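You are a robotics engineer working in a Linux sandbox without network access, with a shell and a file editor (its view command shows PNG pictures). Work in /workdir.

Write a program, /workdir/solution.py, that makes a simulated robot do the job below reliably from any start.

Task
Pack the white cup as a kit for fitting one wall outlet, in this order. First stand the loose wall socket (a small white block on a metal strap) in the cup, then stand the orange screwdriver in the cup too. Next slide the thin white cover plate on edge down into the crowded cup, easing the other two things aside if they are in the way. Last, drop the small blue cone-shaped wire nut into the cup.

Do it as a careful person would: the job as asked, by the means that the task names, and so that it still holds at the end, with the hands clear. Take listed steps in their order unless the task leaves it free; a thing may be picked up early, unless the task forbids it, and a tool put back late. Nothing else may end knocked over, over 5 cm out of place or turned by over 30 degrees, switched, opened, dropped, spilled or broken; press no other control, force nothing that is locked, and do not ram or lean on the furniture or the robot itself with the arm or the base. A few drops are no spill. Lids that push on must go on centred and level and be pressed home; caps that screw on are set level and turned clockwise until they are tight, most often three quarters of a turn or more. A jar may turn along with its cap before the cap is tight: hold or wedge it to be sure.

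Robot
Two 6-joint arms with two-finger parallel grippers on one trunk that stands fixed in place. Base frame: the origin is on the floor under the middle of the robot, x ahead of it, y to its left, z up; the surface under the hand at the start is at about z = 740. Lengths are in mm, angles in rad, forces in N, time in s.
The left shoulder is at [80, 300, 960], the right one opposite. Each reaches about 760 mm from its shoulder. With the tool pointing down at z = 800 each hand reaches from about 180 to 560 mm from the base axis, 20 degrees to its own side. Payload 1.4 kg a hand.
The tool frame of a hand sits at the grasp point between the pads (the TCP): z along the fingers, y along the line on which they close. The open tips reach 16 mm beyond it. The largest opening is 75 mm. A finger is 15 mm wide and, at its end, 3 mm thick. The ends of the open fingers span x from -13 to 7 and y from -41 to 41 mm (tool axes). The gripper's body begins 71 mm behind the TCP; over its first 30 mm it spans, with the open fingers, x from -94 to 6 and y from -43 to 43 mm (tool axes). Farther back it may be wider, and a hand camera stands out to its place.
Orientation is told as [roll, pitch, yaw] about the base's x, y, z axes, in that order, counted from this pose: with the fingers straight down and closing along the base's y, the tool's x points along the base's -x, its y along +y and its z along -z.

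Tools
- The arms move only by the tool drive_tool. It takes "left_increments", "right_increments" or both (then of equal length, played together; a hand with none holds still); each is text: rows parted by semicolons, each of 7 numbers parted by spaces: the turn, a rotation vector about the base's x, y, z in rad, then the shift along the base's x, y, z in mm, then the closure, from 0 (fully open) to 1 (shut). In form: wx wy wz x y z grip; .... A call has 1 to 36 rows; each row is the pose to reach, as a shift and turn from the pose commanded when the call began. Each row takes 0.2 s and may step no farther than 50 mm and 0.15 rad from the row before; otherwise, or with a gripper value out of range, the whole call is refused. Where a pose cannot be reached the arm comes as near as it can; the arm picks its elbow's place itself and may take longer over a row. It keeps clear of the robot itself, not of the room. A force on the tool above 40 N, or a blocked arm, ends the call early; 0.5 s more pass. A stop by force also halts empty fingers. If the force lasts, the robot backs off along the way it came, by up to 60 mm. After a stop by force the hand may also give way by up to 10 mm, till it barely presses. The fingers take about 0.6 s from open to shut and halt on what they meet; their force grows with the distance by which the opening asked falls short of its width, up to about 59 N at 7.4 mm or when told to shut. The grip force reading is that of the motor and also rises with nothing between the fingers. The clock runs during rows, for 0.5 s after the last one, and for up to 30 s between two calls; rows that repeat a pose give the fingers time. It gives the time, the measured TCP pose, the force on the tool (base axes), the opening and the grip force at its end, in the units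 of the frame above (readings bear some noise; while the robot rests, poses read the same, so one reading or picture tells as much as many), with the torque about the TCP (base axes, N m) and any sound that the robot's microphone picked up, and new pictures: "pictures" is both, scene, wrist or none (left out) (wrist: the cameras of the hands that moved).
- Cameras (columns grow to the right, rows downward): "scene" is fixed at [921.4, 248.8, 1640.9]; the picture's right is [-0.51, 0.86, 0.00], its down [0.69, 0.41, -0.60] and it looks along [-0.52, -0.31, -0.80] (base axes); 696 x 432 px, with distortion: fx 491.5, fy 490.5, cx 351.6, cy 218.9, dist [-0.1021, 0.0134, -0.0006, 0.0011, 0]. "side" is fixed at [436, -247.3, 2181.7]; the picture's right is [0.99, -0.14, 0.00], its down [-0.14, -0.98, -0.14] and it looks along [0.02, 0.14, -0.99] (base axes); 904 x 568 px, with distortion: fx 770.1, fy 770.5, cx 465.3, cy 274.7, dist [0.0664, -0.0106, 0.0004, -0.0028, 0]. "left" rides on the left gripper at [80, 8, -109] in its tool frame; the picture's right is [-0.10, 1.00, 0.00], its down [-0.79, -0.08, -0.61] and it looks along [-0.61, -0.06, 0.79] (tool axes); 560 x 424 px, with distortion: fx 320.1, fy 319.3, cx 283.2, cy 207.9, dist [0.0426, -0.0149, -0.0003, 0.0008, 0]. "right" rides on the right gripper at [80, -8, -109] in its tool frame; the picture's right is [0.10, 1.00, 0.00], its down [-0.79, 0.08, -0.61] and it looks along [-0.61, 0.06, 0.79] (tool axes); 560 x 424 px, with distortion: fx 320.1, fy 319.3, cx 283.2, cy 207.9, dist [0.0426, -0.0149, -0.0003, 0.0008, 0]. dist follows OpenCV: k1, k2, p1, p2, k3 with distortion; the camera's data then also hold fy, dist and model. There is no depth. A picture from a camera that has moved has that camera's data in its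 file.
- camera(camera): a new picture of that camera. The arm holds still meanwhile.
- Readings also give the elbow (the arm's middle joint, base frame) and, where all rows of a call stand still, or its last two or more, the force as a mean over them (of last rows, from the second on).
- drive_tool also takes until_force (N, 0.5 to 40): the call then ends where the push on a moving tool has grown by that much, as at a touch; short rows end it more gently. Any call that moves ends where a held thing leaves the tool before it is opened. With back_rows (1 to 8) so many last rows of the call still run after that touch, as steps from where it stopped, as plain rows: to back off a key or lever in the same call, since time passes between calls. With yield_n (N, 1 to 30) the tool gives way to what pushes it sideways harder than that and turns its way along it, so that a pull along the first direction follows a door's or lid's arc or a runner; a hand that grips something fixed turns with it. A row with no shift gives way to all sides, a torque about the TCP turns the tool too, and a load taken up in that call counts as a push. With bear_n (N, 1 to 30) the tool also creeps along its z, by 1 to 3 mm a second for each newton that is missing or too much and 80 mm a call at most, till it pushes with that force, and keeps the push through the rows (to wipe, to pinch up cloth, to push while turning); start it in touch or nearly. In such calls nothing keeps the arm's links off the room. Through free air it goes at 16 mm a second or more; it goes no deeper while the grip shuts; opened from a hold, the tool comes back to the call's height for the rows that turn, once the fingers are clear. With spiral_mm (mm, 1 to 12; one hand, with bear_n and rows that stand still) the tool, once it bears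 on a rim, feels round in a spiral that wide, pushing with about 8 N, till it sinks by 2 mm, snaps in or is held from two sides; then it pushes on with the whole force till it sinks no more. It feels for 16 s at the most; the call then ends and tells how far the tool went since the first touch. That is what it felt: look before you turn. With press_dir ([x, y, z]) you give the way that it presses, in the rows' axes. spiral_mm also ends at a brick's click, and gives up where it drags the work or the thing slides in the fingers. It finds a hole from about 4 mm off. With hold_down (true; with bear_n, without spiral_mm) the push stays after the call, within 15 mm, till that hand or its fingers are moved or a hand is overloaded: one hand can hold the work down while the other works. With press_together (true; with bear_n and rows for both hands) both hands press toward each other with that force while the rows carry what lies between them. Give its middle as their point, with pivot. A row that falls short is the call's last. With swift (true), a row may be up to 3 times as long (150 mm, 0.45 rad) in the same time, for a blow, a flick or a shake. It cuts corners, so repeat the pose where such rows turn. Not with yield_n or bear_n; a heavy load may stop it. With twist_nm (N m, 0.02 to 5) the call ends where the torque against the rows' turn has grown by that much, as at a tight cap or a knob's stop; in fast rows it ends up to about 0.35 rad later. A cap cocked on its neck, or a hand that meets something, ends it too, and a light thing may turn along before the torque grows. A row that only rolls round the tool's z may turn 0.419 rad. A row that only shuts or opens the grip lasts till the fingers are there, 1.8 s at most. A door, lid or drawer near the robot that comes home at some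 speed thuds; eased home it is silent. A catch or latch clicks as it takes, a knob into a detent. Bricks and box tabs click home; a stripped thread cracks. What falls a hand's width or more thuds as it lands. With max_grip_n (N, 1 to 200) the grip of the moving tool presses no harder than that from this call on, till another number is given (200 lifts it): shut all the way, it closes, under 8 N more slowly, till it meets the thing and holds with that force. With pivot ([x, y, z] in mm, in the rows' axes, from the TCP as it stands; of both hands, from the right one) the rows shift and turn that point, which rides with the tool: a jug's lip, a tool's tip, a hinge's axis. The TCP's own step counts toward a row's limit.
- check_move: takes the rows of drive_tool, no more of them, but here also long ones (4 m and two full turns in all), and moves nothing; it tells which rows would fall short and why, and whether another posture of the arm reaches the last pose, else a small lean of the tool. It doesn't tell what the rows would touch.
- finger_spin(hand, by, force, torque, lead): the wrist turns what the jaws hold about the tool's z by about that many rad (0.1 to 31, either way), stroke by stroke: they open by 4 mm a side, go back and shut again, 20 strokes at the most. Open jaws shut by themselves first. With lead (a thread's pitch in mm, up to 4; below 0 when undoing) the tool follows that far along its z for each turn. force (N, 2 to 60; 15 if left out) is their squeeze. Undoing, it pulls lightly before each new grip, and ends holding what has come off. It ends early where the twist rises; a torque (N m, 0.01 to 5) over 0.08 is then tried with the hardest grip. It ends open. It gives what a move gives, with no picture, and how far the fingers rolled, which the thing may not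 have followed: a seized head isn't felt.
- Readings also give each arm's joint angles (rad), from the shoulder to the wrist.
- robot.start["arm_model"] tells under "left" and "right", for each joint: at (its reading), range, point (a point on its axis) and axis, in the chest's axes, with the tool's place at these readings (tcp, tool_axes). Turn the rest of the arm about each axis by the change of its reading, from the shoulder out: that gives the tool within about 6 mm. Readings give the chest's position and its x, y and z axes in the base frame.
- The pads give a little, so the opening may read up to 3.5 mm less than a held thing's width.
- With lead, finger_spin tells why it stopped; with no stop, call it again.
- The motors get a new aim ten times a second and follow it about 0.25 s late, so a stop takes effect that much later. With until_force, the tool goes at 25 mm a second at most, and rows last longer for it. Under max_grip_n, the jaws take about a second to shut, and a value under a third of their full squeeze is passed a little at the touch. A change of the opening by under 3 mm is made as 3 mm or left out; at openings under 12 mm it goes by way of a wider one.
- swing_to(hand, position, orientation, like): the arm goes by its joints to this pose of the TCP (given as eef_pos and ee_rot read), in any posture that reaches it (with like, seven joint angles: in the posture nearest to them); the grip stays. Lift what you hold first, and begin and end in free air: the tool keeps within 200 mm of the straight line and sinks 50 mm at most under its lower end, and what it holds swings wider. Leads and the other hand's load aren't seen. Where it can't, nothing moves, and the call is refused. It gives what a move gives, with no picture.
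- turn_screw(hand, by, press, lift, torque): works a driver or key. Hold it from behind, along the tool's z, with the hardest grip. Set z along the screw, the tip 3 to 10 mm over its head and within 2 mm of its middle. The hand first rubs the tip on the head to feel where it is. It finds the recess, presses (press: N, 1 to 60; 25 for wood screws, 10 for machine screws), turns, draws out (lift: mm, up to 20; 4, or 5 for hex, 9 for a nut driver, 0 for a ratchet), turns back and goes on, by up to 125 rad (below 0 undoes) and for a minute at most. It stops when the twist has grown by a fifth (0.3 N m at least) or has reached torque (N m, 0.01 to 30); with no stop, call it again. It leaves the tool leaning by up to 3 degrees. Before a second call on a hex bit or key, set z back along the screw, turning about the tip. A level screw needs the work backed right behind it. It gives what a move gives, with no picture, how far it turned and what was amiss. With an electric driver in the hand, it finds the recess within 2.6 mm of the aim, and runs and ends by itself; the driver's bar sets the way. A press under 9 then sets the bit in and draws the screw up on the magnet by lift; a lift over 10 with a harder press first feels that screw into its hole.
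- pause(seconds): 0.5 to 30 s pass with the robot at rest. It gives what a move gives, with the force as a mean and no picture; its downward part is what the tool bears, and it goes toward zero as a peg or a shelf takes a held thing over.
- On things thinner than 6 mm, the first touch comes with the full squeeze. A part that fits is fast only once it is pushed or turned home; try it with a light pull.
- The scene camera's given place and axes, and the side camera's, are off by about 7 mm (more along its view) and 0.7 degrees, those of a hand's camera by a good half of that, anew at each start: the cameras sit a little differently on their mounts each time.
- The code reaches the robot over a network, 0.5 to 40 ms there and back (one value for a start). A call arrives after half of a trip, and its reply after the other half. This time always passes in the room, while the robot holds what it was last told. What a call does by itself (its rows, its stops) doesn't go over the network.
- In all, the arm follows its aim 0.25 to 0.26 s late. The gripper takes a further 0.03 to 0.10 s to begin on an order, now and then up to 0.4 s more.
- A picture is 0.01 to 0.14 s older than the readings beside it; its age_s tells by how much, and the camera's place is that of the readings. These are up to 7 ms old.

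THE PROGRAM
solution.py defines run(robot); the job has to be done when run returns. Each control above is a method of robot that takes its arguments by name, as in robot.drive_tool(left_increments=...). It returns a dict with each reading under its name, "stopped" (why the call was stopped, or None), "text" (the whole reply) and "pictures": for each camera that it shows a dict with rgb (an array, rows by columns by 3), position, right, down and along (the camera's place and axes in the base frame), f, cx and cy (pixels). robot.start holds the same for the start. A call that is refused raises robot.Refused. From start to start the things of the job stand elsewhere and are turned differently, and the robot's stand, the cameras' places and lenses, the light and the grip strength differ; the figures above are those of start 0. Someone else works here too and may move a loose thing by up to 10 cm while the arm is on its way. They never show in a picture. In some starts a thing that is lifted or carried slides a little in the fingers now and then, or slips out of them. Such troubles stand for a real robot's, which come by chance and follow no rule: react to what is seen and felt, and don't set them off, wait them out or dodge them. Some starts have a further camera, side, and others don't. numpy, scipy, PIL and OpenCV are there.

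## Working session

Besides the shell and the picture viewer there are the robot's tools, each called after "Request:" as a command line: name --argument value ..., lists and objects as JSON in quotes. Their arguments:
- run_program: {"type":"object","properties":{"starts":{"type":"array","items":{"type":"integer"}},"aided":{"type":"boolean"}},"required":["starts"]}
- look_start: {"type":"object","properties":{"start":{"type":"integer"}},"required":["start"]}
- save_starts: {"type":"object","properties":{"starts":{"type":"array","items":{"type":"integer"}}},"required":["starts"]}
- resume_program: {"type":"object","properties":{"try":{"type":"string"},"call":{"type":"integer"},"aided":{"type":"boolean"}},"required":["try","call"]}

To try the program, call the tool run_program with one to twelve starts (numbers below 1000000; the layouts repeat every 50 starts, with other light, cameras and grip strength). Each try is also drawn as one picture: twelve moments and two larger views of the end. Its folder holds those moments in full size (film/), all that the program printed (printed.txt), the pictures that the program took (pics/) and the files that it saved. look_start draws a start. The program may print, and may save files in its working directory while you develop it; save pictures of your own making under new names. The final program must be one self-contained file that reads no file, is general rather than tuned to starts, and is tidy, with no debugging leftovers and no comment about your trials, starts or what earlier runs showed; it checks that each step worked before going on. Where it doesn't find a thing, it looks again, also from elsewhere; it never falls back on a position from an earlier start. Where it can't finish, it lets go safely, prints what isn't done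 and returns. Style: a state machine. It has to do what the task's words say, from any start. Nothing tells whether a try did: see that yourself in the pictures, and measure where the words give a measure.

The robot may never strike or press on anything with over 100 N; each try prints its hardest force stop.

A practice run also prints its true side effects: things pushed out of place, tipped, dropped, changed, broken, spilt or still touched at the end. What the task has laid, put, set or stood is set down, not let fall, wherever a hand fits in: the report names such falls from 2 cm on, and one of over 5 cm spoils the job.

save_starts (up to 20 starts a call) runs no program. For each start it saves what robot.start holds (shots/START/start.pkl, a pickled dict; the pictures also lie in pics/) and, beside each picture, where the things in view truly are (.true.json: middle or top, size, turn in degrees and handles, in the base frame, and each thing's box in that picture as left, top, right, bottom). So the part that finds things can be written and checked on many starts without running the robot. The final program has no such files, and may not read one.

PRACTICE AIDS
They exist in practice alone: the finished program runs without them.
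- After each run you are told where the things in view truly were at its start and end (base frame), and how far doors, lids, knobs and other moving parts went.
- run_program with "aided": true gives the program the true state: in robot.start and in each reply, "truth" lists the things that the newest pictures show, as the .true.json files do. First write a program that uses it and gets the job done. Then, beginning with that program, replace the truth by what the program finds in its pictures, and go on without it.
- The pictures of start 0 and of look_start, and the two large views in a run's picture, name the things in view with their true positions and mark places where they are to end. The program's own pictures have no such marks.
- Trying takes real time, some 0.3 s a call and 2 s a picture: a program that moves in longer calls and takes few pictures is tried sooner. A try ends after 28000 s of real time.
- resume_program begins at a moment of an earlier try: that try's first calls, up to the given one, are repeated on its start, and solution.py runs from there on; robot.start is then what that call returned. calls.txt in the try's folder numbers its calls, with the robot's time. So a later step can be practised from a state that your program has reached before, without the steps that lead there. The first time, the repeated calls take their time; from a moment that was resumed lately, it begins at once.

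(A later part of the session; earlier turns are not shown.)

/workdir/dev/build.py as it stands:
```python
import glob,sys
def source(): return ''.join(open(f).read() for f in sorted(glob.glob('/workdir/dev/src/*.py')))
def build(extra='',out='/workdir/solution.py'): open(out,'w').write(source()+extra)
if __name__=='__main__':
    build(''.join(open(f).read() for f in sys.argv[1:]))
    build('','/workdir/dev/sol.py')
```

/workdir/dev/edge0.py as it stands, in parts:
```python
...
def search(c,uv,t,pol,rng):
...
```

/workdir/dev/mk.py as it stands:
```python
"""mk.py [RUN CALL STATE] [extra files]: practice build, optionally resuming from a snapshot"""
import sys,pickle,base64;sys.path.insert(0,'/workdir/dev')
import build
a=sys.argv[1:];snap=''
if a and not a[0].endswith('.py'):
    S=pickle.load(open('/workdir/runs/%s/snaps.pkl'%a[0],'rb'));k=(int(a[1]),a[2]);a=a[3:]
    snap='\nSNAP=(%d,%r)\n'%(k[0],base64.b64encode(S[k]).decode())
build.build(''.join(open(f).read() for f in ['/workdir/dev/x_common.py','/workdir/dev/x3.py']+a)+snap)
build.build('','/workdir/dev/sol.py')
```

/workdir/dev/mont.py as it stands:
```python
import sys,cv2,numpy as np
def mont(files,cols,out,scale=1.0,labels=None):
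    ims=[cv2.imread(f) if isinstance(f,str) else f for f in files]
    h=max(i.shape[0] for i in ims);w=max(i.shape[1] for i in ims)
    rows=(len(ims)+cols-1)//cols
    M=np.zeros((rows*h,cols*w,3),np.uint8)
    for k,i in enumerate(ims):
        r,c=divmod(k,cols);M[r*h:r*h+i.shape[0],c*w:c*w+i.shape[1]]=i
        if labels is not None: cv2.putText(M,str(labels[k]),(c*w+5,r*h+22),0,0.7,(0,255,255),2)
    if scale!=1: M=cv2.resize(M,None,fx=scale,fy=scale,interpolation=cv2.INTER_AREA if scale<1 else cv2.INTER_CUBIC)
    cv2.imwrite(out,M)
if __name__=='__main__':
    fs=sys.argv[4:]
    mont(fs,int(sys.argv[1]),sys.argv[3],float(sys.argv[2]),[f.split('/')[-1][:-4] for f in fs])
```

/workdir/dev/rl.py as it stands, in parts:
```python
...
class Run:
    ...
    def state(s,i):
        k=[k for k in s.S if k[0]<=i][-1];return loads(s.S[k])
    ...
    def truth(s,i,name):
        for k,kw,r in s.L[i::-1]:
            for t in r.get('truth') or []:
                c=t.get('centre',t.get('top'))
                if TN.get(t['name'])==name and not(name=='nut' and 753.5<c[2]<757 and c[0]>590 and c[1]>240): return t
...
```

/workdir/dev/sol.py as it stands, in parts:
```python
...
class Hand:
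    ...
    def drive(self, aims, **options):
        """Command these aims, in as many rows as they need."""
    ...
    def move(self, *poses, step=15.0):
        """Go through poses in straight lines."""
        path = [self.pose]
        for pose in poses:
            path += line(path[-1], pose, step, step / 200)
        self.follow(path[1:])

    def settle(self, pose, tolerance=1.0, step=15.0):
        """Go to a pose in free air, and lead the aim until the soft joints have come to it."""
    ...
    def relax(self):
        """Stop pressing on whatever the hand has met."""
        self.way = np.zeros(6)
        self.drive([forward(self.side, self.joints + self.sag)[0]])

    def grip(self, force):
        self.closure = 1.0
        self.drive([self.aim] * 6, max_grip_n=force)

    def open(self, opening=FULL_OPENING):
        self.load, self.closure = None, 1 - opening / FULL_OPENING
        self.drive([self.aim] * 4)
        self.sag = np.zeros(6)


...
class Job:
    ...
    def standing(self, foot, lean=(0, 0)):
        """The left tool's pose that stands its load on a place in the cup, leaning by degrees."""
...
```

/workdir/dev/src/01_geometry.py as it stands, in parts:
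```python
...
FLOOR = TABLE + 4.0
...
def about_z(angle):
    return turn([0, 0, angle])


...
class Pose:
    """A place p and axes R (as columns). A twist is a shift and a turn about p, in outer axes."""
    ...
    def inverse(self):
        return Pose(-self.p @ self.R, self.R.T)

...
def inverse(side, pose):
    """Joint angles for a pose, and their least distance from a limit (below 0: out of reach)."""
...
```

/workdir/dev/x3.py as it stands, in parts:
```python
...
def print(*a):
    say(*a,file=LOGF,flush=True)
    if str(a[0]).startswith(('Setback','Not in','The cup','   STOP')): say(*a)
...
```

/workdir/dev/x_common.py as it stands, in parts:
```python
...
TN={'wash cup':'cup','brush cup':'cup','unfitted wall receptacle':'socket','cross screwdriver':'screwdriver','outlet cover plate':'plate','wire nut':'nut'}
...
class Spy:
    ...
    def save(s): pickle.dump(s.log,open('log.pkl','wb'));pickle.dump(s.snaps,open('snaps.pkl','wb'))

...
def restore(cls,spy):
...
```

```bash
cd /workdir; for r in 22 5 4; do echo == $r; grep -E "watch|hover|  #[0-9]+ h[-0-9]|down|inspect cup|Setback|MISS cup|meet|load|gripped" runs/016_start$r/trace.txt | cut -c7-230 | head -27; done
```

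```text
== 22
#19 gripped 17.3 27.4
#21 load 0.63/0.62 still 0.39 [-1.1 -0.7 -0.1] [ 0.5 -1.1 -0.8] est c [40.5 -0.7 27. ] slant 68.6 TRUE c [40.2 -2.3 26. ] tilt 0 est 2
#26 watch 0.62/0.87 [ 1.  -0.3 -2.1] [0.3 2.4 4. ] mid [ 11.4   0.4 184.3] lean 2.3 cup err [ 3.  -0.9]  | soc [  9  -1 186] t88
#29 hover foot [  3   1 128] mid [ 10   1 180] cup err [ 3.  -0.9]  | soc [  7  -1 180] t90
#32 h20 foot [ 8  2 20] mid [15  2 72] cup err [ 3.  -0.9]  | soc [12  1 72] t89
#33 h-2 foot [13  0  0] mid [23  0 52] cup err [ 3.  -0.9]  | soc [20  2 52] t87
#33 down foot [13  0  0] mid [23  0 52] cup err [ 3.  -0.9]  | soc [20  2 52] t87
#40 inspect cup err [ 2.9 -1.2]  | soc [ 5 -1 36] t49
#56 gripped 26.2 43.4
#61 meet 0.49/0.83 [-0.6 -2.6 -0.4] [ 0.3 10.3 -0.3] est c [30.9 -1.9 79.8] slant 86.2 TRUE c [34.2  1.3 82.3] slant 74.5
#63 meet 0.57/0.78 [-1.1 -0.7  4.6] [ 0.2 -3.6 -0.8] est c [52.1  0.5 50.2] slant 72.4 TRUE c [55.9  4.4 48.7] slant 64.2
#65 gripped 30.5 44.6
#69 load 0.42/0.49 still 0.31 [ 0.9 -0.4 -1.2] [-0.4 -3.7  1. ] est c [62.  -0.4  9.9] slant 72.3 TRUE c [66.7  3.6  8.4] slant 68.8
#75 watch 0.65/0.63 [-0.7 -0.1 -1.8] [ 0.   0.6 -0. ] mid [ -9.1   1.6 233.4] lean 0.5 cup err [ 4.5 -1.5]  | scr [ -7  -1 231] t87 h[-10  -1 287] b-175
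#80 hover foot [ -7  -1 129] mid [ -7  -1 231] cup err [ 4.5 -1.5]  | scr [ -5  -1 227] t87 h[ -9  -2 283] b-171 | soc [ 5 -1 36] t49
#86 h14 foot [-8 18 17] mid [  2 -13 113] cup err [-12.6  -2.3]  | scr [-13 -12 110] t95 h[-11 -30 164] b-83 | soc [ 5 -1 36] t49
#87 h-1 foot [-8 18 17] mid [  2 -13 113] cup err [-12.6  -2.3]  | scr [-13 -12 110] t95 h[-11 -30 164] b-83 | soc [ 5 -1 36] t49
k: the screwdriver did not reach the floor of the cup
#92 MISS cup 140 ['0.10', '0.06']
#94 MISS cup 140 ['0.11', '0.11']
#99 MISS cup 140 ['0.12', '0.05']
#101 MISS cup 140 ['0.11', '0.05']
#103 MISS cup 140 ['0.13', '0.12']
#105 MISS cup 140 ['0.11', '0.11']
#120 MISS cup 140 ['0.12', '0.11']
#122 MISS cup 140 ['0.14', '0.12']
k: the cup was not found
== 5
#24 gripped 32.4 31.6
#26 load 0.66/0.69 still 0.44 [-2.7 -0.4  2.2] [-0.4 -0.1 -0.2] est c [-2.5 -0.4  8. ] slant 89.5 TRUE c [0.4 0.2 6.4] tilt 1 est 0
#28 load 0.68/0.68 still 0.61 [ 0.9 -0.  -0.7] [ 0.5  0.1 -0.1] est c [-1.6 -0.4  7.3] slant 89.6 TRUE c [-0.3  0.8  6.4] tilt 0 est 0
#46 gripped 17.2 26.5
#48 load 0.71/0.61 still 0.37 [-1.8  0.4 -0. ] [-0.9  0.5  0.6] est c [37.1  0.4 31.9] slant 66.5 TRUE c [36.9 -0.6 33.1] tilt 0 est 1
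#53 watch 0.75/0.77 [-0.5 -0.9 -1.5] [-0.2 -0.1  3.8] mid [ 10.2  -2.8 185.8] lean -0.3 cup err [2.9 2.1]  | soc [  9  -3 186] t90
#57 hover foot [  3   1 128] mid [ 10   1 180] cup err [2.9 2.1]  | soc [  9  -1 179] t90
#62 h20 foot [ 6 -2 20] mid [15 -3 72] cup err [2.9 2.1]  | soc [13 -3 71] t89
#63 h-2 foot [12 -1  0] mid [22 -1 51] cup err [2.9 2.1]  | soc [21 -3 52] t88
#63 down foot [12 -1  0] mid [22 -1 51] cup err [2.9 2.1]  | soc [21 -3 52] t88
#70 inspect cup err [2.6 1.2]  | soc [21 -4 52] t87
#82 gripped 26.5 42.4
#88 meet 0.45/0.86 [-12.8  -2.4  24.3] [-0.2 -6.2  0.9] est c [ 15.1  -3.7 102.8] slant 69.7 TRUE c [29.4 -5.6 83.6] slant 74.3
#90 meet 0.54/0.78 [  4.5   2.5 -14.8] [-0.2  5.6  1. ] est c [55.6  1.6 30.1] slant 81.5 TRUE c [62.5 -2.3 23.2] slant 81.4
#96 gripped 30.8 43.7
#100 load 0.49/0.51 still 0.28 [ 4.  -0.6 -6.8] [-0.4  2.   0.8] est c [65.1 -0.6  4.3] slant 78.0 TRUE c [69.6 -6.4  3.5] slant 75.1
#106 watch 0.70/0.65 [-0.3  0.  -2. ] [ 0.1  0.5 -0. ] mid [ -7.7   0.7 233.3] lean 0.4 cup err [1.9 2. ]  | scr [ -6  -3 229] t88 h[ -9  -2 286] b159
#108 hover foot [ -9  -1 127] mid [ -9   0 229] cup err [1.9 2. ]  | scr [ -8  -4 225] t88 h[-10  -1 281] b132 | soc [21 -4 52] t87
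#111 h14 foot [ -7 -23  14] mid [  6  17 107] cup err [1.9 2. ]  | scr [  6  13 103] t94 h[ 11  35 154] b79 | soc [21 -4 52] t87
#112 h-1 foot [ -9 -26   1] mid [ 5 18 92] cup err [1.5 2.9]  | scr [ 7 15 89] t95 h[ 11  41 139] b79 | soc [21 -4 52] t87
#112 down foot [ -9 -26   1] mid [ 5 18 92] cup err [1.5 2.9]  | scr [ 7 15 89] t95 h[ 11  41 139] b79 | soc [21 -4 52] t87
#119 inspect cup err [2.4 2.5]  | soc [21 -4 52] t87 | scr [ 7 15 89] t95 h[ 13  42 138] b78
#133 gripped 69.0 31.6
#135 load 0.42/0.88 still 0.38 [-0.3  0.1 -0.1] [-0.8  0.5 -0.4] est c [-1.1  0.1 14.1] slant 90.7 TRUE c [ 1.4  0.7 15.6] tilt 0 est 1
#137 load 0.35/0.89 still 0.32 [ 2.3 -0.3  3.6] [ 2.8 10.1  1.2] est c [ 1.2 -0.2 17.7] slant 100.7 TRUE c [ 2.9 -0.4 15.2] tilt 1 est 11
#155 gripped 0.0 0.0
k: the fingers did not close on the plate as they should
== 4
#24 gripped 32.4 30.4
#26 load 0.58/0.68 still 0.47 [-1.3 -0.2 -0.3] [-1.6  0.1 -0. ] est c [-3.  -0.2  6.9] slant 89.8 TRUE c [-1.5  0.8  7.1] tilt 0 est 2
#28 load 0.62/0.71 still 0.18 [ 0.5 -0.1  3.5] [ 0.7 -2.1 -0. ] est c [-2.5 -0.3 10.4] slant 87.6 TRUE c [2.  0.7 8.5] tilt 2 est 3
#45 gripped 17.3 31.0
#47 load 0.51/0.64 still 0.27 [ 4.4  1.9 -1.7] [-1.  15.7  1.4] est c [47.2  1.9 33.2] slant 82.1 TRUE c [44.5  2.7 35.7] tilt 1 est 17
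#53 watch 0.25/0.95 [13.3 -0.7 -7.8] [-0.6 -8.   1.5] mid [ 23.8  -1.6 177.4] lean -7.9 cup err [3.4 0.1]  | soc [ 14  -2 187] t113
#56 hover foot [  3   0 128] mid [ 10   0 180] cup err [3.4 0.1]  | soc [ 14  -3 182] t113
#61 h20 foot [ 7  1 21] mid [15  1 72] cup err [-3.2  1. ]  | soc [11  1 74] t112
#62 h-2 foot [20  2  8] mid [28  1 60] cup err [-15.9   1. ]  | soc [11  1 62] t110
#62 down foot [20  2  8] mid [28  1 60] cup err [-15.9   1. ]  | soc [11  1 62] t110
#69 inspect cup err [3.9 0.1]  | soc [ 2  1 42] t134
#82 gripped 26.4 41.7
#88 meet 0.63/0.83 [-1.2  1.8  4.3] [0.  1.  0.4] est c [30.3  1.8 87.9] slant 76.9 TRUE c [34.2 -0.1 84.3] slant 74.2
#90 meet 0.59/0.78 [ 0.1  0.3 -1.4] [-0.1 -0.1  0. ] est c [53.7  4.1 46.5] slant 76.1 TRUE c [57.5  1.8 44.4] slant 73.5
#93 gripped 31.4 41.6
#97 load 0.44/0.52 still 0.35 [ 4.4 -0.7 -6.3] [-0.2  6.5 -0. ] est c [65.5 -0.7  4.8] slant 82.5 TRUE c [65.  -4.7 11. ] slant 73.4
#103 watch 0.67/0.64 [ 1.5 -0.3 -1.1] [-0.2 -4.6 -0. ] mid [ -5.6  -0.2 233.4] lean -4.5 cup err [1.  1.7]  | scr [ -3   0 230] t82 h[-12   0 286] b178
#105 hover foot [-10  -1 128] mid [ -9  -1 230] cup err [1.  1.7]  | scr [ -7   1 226] t87 h[-10   1 282] b-180 | soc [ 2  1 42] t134
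#111 h14 foot [10 20 29] mid [ 17 -19 123] cup err [21.9 -3.9]  | scr [ 40 -24 121] t90 h[ 39 -46 173] b-92 | soc [ 1 -1 44] t130
#112 h-1 foot [11 25 18] mid [ 18 -18 110] cup err [19.4 -2.6]  | scr [ 38 -21 109] t91 h[ 38 -46 159] b-90 | soc [ 0 -2 46] t127
k: the screwdriver did not reach the floor of the cup
#117 MISS cup 140 ['0.05', '-0.00']
k: the left arm was stopped: stopped in row 3 (left hand): the force on the tool passed its limit at 40 N (the readings are from after the stop); the commanded pose is now the measured one
#122 MISS cup 140 ['0.17', '0.16']
#124 MISS cup 140 ['0.18', '0.14']
#141 MISS cup 140 ['0.20', '0.07']
#143 MISS cup 140 ['0.21', '0.19']
```

View /workdir/runs/016_start5/film.png

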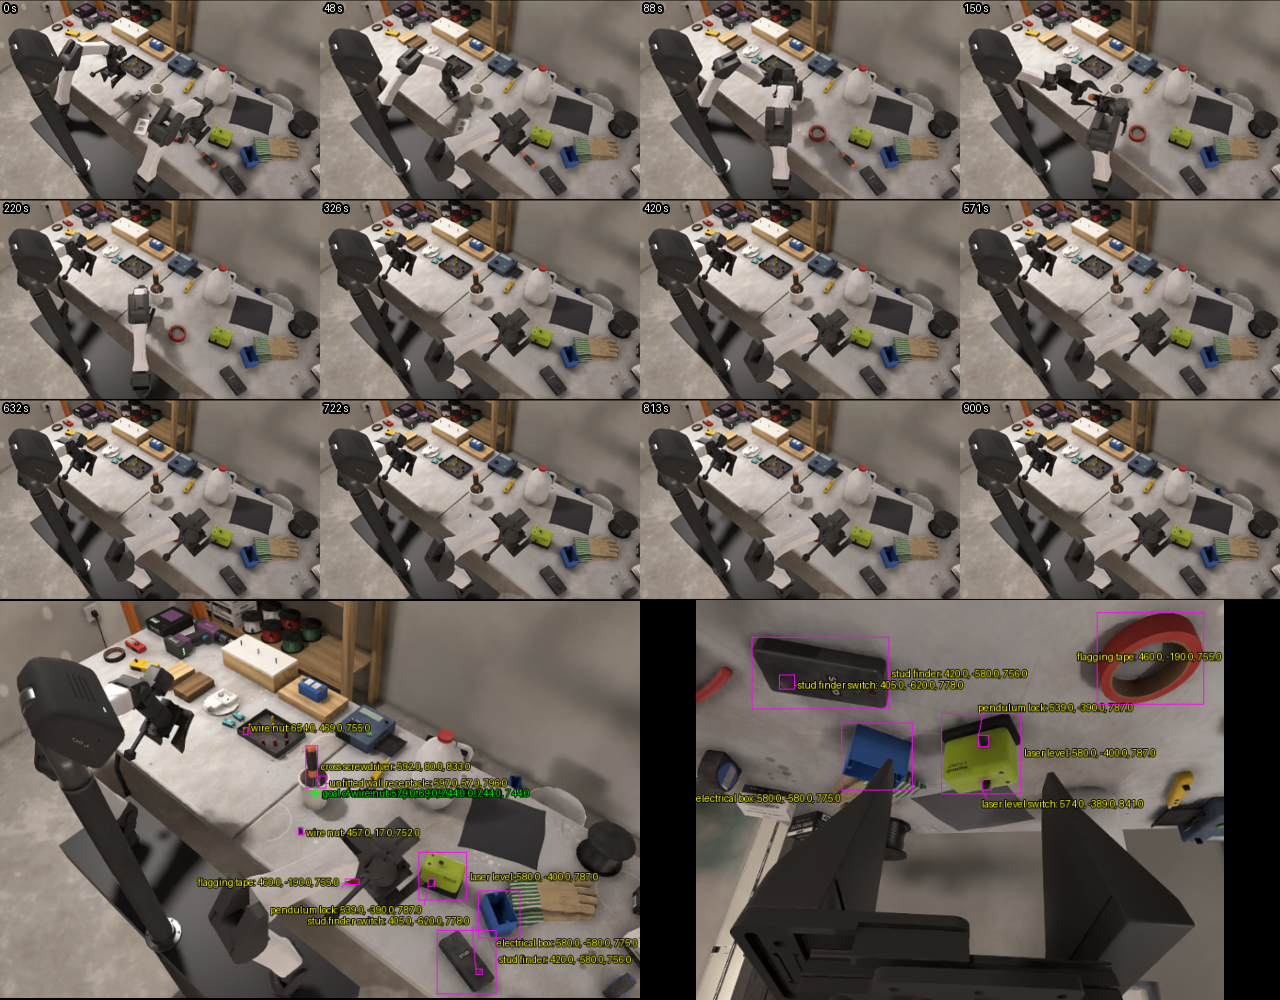

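```bash
cd /workdir; cat > dev/seq.py <<'EOF'
"""seq.py RUN a b names: truth per call, in the cup's frame (or base with -b)"""
exec(open('/workdir/dev/rl.py').read())
run,a,b=sys.argv[1],int(sys.argv[2]),int(sys.argv[3]);names=[n for n in sys.argv[4:] if n!='-b'];base='-b' in sys.argv
R=Run(run);off=min(k[0] for k in R.S);f=R.state(a+off)[1]['facing']
for i in range(a,b+1):
    k,kw,r=R.L[i];T={}
    for t in r.get('truth') or []:
        c=t.get('centre',t.get('top'))
        if not(TN.get(t['name'])=='nut' and 753.5<c[2]<757 and c[0]>590 and c[1]>240): T[TN.get(t['name'])]=t
    c=R.truth(i,'cup');cp=c.get('top',c.get('centre'));C=Pose() if base else Pose([*cp[:2],FLOOR],about_z(f)).inverse();o='%d %.1fs %s cup %s'%(i,r['clock'] if 'clock' in r else 0,k[:3]+('L' if 'left_increments' in kw else ''),np.array(cp).astype(int))
    if k=='drive_tool':
        s='left' if 'left_increments' in kw else 'right';o+=' op %.0f tcp %s f %s'%(r[s+'_opening'],(C@r[s+'_eef_pos']).round().astype(int),np.round(r[s+'_ft_force']).astype(int))
        if 'heard' in r['text']: o+=' '+re.search('heard[^\n]*',r['text']).group()
    for n in names:
        if n in T: o+=' | %s %s y%d t%s'%(n[:3],(C@T[n]['centre']).round().astype(int),T[n]['yaw'],T[n].get('tilt'))+(' h%s'%(C@T[n]['handles'][0]).round().astype(int) if T[n].get('handles') and n=='screwdriver' else '')
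    print(o)
EOF
python3 dev/seq.py 016_start22 31 37 socket; python3 dev/seq.py 016_start5 62 67 socket; python3 dev/seq.py 016_start4 43 53 socket -b; sed -n '/locate plate/,/Setback/p' runs/016_start5/trace.txt | cut -c1-200 | head -30;  python3 dev/seq.py 016_start5 137 156 plate -b
```

```text
31 58.5s driL cup [530 104 744] op 17 tcp [ 13   6 103] f [-2 -1  2] | soc [11  2 71] y-117 t89
32 59.2s driL cup [530 104 744] op 17 tcp [ 13   6 105] f [ 3 -2 -4] | soc [12  1 72] y-117 t89
33 61.5s driL cup [530 104 744] op 17 tcp [21  4 86] f [-4  2  0] | soc [20  2 52] y-117 t87
34 62.3s driL cup [530 104 744] op 17 tcp [22  5 87] f [-2  0 -2] | soc [20  2 53] y-117 t88
35 63.8s driL cup [529 104 744] op 30 tcp [23  5 87] f [-1  1  0] | soc [ 5 -1 36] y-121 t49
36 66.3s driL cup [529 104 744] op 30 tcp [-32   9 160] f [ 4 -2 -2] | soc [ 5 -1 36] y-121 t49
37 0.0s cam cup [529 104 744] | soc [ 5 -1 36] y-121 t49
62 89.8s driL cup [580  70 744] op 17 tcp [  0  -5 132] f [ 3 -1 -2] | soc [13 -3 71] y-118 t89
63 92.2s driL cup [580  70 744] op 17 tcp [  9  -3 112] f [-5  1  1] | soc [21 -3 52] y-118 t88
64 92.9s driL cup [580  70 744] op 17 tcp [  9  -4 112] f [-1  1  0] | soc [21 -3 52] y-118 t88
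65 94.4s driL cup [580  70 744] op 30 tcp [ 11  -4 115] f [0 0 0] | soc [21 -4 52] y-119 t87
66 96.9s driL cup [580  70 744] op 30 tcp [-42   0 192] f [ 3 -2 -2] | soc [21 -4 52] y-119 t87
67 0.0s cam cup [580  70 744] | soc [21 -4 52] y-119 t87
43 68.1s driL cup [448 171 744] op 46 tcp [434 451 774] f [ 2  1 -2] | soc [429 396 752] y-2 t0
44 69.2s driL cup [448 171 744] op 46 tcp [435 454 768] f [-3 -1  2] | soc [429 396 752] y-2 t0
45 72.1s driL cup [448 171 744] op 17 tcp [436 454 766] f [-1 -2  2] | soc [430 395 753] y-5 t0
46 73.7s driL cup [448 171 744] op 17 tcp [435 451 823] f [ 0 -1 -3] | soc [428 394 809] y-5 t1
47 0.0s cam cup [448 171 744] | soc [428 394 809] y-5 t1
48 80.6s driL cup [448 171 744] op 17 tcp [404 184 992] f [0 0 2] | soc [430 174 943] y-110 t112
49 81.9s driL cup [448 171 744] op 17 tcp [432 175 972] f [-4  1  0] | soc [457 166 924] y-110 t111
50 82.6s driL cup [448 171 744] op 17 tcp [434 175 983] f [-2  0  0] | soc [462 165 935] y-109 t113
51 83.3s driL cup [448 171 744] op 17 tcp [434 174 979] f [-3  2 -1] | soc [461 165 931] y-109 t113
52 89.3s dri cup [448 171 744] op 75 tcp [290  50 974] f [-1 -4 -1] | soc [461 165 931] y-109 t113
53 0.0s cam cup [448 171 744] | soc [461 165 931] y-109 t113
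119   197s locate plate
      #121 see plate 0.92/0.85  pre [  5.3 -17.9  -1.9] err [-0.4  0.4]
      #121 see nut 0.90/1.00  pre [-1.9 -3.7  0. ] err [-0.4  2.6]
121   202s choose plate
      #121 choose 0.99 ('right', array([-0.,  0., 13.]), 90) [343.9  10.  743. ]
121   202s approach plate
      #124 see plate 0.83/1.00  pre [ 3.1 -0.4  5.5] err [1.6 1.7]
      #124 see nut 0.89/1.00  pre [ 0.5 -1.4  0. ] err [1.3 3. ]
124   213s grasp plate
      #126 see plate 0.82/1.00  pre [ 1.  -1.8  2.3] err [1.4 1.3]
      #131 at grasp off [ 0.6  0.8 -1.2] z 1.2 [-1.6, -1.8, 3.3]
      #132 at grasp off [ 0.7  0.7 -1.4] z 1.4 [3.5, 3.6, 0.2]
      #133 gripped 69.0 31.6
      #135 load 0.42/0.88 still 0.38 [-0.3  0.1 -0.1] [-0.8  0.5 -0.4] est c [-1.1  0.1 14.1] slant 90.7 TRUE c [ 1.4  0.7 15.6] tilt 0 est 1
135   224s shift plate
      #137 load 0.35/0.89 still 0.32 [ 2.3 -0.3  3.6] [ 2.8 10.1  1.2] est c [ 1.2 -0.2 17.7] slant 100.7 TRUE c [ 2.9 -0.4 15.2] tilt 1 est 11
      #140 shifted off [-0.6  0.8 -2.2] z 2.2 [-0.5, 0.1, 0.1]
142   233s choose plate
      #142 choose 1.38 ('left', array([-55.,   0.,  17.]), 66) None
142   233s approach plate
      #145 see plate 0.93/0.86  pre [ 2.  -0.4 -0.3] err [3.5 0.7]
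145   245s grasp plate
      #147 see plate 0.93/0.75  pre [ 0.7  0.1 -0.2] err [3.5 0.7]
      #153 at grasp off [ 0.7  1.  -0.3] z 0.6 [-1.2, 1.9, 2.8]
      #154 at grasp off [ 1.3  0.9 -1.2] z 1.6 [1.2, -5.1, -1.4]
      #155 gripped 0.0 0.0
Setback: the fingers did not close on the plate as they should
159   264s locate plate
      #161 MISS plate 140 ['0.34', '0.27']
      #163 MISS plate 140 ['0.32', '0.25']
137 0.0s cam cup [579  69 744] | pla [341   8 799] y-31 t1
138 227.8s dri cup [579  69 744] op 69 tcp [344   7 770] f [-3 -5  2] | pla [342  10 755] y-31 t1
139 229.3s dri cup [579  69 744] op 69 tcp [345   6 758] f [ 0 -1  5] | pla [342   9 744] y-31 t1
140 230.1s dri cup [579  69 744] op 69 tcp [344   6 759] f [0 0 0] | pla [342   9 744] y-31 t1
141 231.4s dri cup [579  69 744] op 75 tcp [344   6 759] f [-2 -2  0] | pla [342   9 743] y-31 t0
142 232.9s dri cup [579  69 744] op 75 tcp [343   2 814] f [ 0 -1 -4] | pla [342   9 743] y-31 t0
143 238.3s dri cup [579  69 744] op 75 tcp [ 304 -363 1002] f [ 2 -1  2] | pla [342   9 743] y-31 t0
144 244.6s driL cup [579  69 744] op 75 tcp [303 -42 816] f [-1  5  0] | pla [342   9 743] y-31 t0
145 0.0s cam cup [579  69 744] | pla [342   9 743] y-31 t0
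146 246.8s driL cup [579  69 744] op 75 tcp [305 -44 769] f [0 3 2] | pla [342   9 743] y-31 t0
147 0.0s cam cup [579  69 744] | pla [342   9 743] y-31 t0
148 248.3s driL cup [579  69 744] op 75 tcp [307 -42 766] f [0 0 0] | pla [342   9 743] y-31 t0
149 249.0s driL cup [579  69 744] op 75 tcp [309 -44 767] f [ 3 -6 -2] | pla [342   9 743] y-31 t0
150 249.7s driL cup [579  69 744] op 75 tcp [306 -42 767] f [ 2 -4  0] | pla [342   9 743] y-31 t0
151 250.4s driL cup [579  69 744] op 75 tcp [309 -43 765] f [ 1 -5 -2] | pla [342   9 743] y-31 t0
152 251.2s driL cup [579  69 744] op 75 tcp [306 -42 766] f [ 0 -1 -2] | pla [342   9 743] y-31 t0
153 252.7s driL cup [579  69 744] op 75 tcp [309 -43 756] f [-1  2  3] | pla [341  10 754] y-31 t15
154 253.4s driL cup [579  69 744] op 75 tcp [309 -43 757] f [ 1 -5 -1] | pla [341  10 753] y-32 t14
155 258.1s driL cup [579  69 744] op 0 tcp [306 -43 758] f [-1  0  1] heard: thud | pla [ 672 -419   35] y-125 t89
156 259.9s driL cup [579  69 744] op 75 tcp [307 -43 759] f [-1  1  1] | pla [ 672 -419   35] y-125 t90
```

```bash
cd /workdir; grep -n "stand_socket" runs/016_start22/trace.txt | head -2; cat > dev/x5.py <<'EOF'
class EJob(TJob):
    def show(s,tag):
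        t=s.robot.raw['socket'];c=s.robot.raw['cup'];C=Pose([*s.robot.T['cup'].p[:2],FLOOR],about_z(s.facing)).inverse()
        say(tag,(C@t['centre']).round(),t['tilt'],'cup',c.get('top'),'op %.1f'%s.left.opening,'%.0f'%s.robot.last['left_finger_force'],end=' | ');return t['tilt']
    def stand_socket(s):
        h=s.left;L=h.load
        h.move(s.standing((5,-1,80)),step=10)
        for x,lean in ((13,3),(11,3),(9,4),(7,5),(5,7),(2,9),(-1,11),(-4,13),(-8,15)):
            h.settle(s.standing((x-4,-2,14),(lean-1,0)),1.5,step=10)
            h.move(s.standing((x,-2,8),(lean,0)),s.standing((x,-2,-2),(lean,0)),step=3);s.show('\n%d,%d down'%(x,lean))
            h.relax();s.show('relax')
            h.drive([h.aim]*3,max_grip_n=2);s.show('soft')
            h.load=None
            h.closure=1-21/75;h.drive([h.aim]*2);s.show('21')
            h.closure=1-30/75;h.drive([h.aim]*2)
            if abs(s.show('30')-90)>25: break
            h.grip(30);h.load=L
        s.todo=[];s.finish=lambda:0
def run(robot):
    spy=Spy(robot)
    try: restore(EJob,spy).run()
    finally: spy.save()
EOF
python3 dev/mk.py 016_start22 29 stand_socket dev/x5.py; sed -n 28,32p runs/016_start22/calls.txt | cut -c1-150
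```

```text
22: 29    55s stand_socket socket
28 54.5 s drive_tool
29 55.2 s drive_tool
30 56.7 s drive_tool
31 58.5 s drive_tool
32 59.2 s drive_tool
```

```bash
cd /workdir; ls; ls runs; wc -l dev/src/*.py; cat dev/x5.py
```

```text
dev
pics
runs
shots
solution.py
start0
003_start0
004_start13
004_start17
004_start2
004_start25
004_start4
004_start7
005_start7
006_start13
007_start22
008_start22
009_start22
010_start22
011_start22
012_start22
013_start22
014_start0
014_start22
014_start4
014_start5
015_start0
015_start22
015_start4
015_start5
016_start22
016_start4
016_start5
  193 dev/src/01_geometry.py
  153 dev/src/02_shapes.py
  364 dev/src/03_vision.py
   97 dev/src/04_bench.py
  161 dev/src/05_hand.py
  266 dev/src/06_plan.py
  573 dev/src/07_job.py
 1807 total
class EJob(TJob):
    def show(s,tag):
        t=s.robot.raw['socket'];c=s.robot.raw['cup'];C=Pose([*s.robot.T['cup'].p[:2],FLOOR],about_z(s.facing)).inverse()
        say(tag,(C@t['centre']).round(),t['tilt'],'cup',c.get('top'),'op %.1f'%s.left.opening,'%.0f'%s.robot.last['left_finger_force'],end=' | ');return t['tilt']
    def stand_socket(s):
        h=s.left;L=h.load
        h.move(s.standing((5,-1,80)),step=10)
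        for x,lean in ((13,3),(11,3),(9,4),(7,5),(5,7),(2,9),(-1,11),(-4,13),(-8,15)):
            h.settle(s.standing((x-4,-2,14),(lean-1,0)),1.5,step=10)
            h.move(s.standing((x,-2,8),(lean,0)),s.standing((x,-2,-2),(lean,0)),step=3);s.show('\n%d,%d down'%(x,lean))
            h.relax();s.show('relax')
            h.drive([h.aim]*3,max_grip_n=2);s.show('soft')
            h.load=None
            h.closure=1-21/75;h.drive([h.aim]*2);s.show('21')
            h.closure=1-30/75;h.drive([h.aim]*2)
            if abs(s.show('30')-90)>25: break
            h.grip(30);h.load=L
        s.todo=[];s.finish=lambda:0
def run(robot):
    spy=Spy(robot)
    try: restore(EJob,spy).run()
    finally: spy.save()
```

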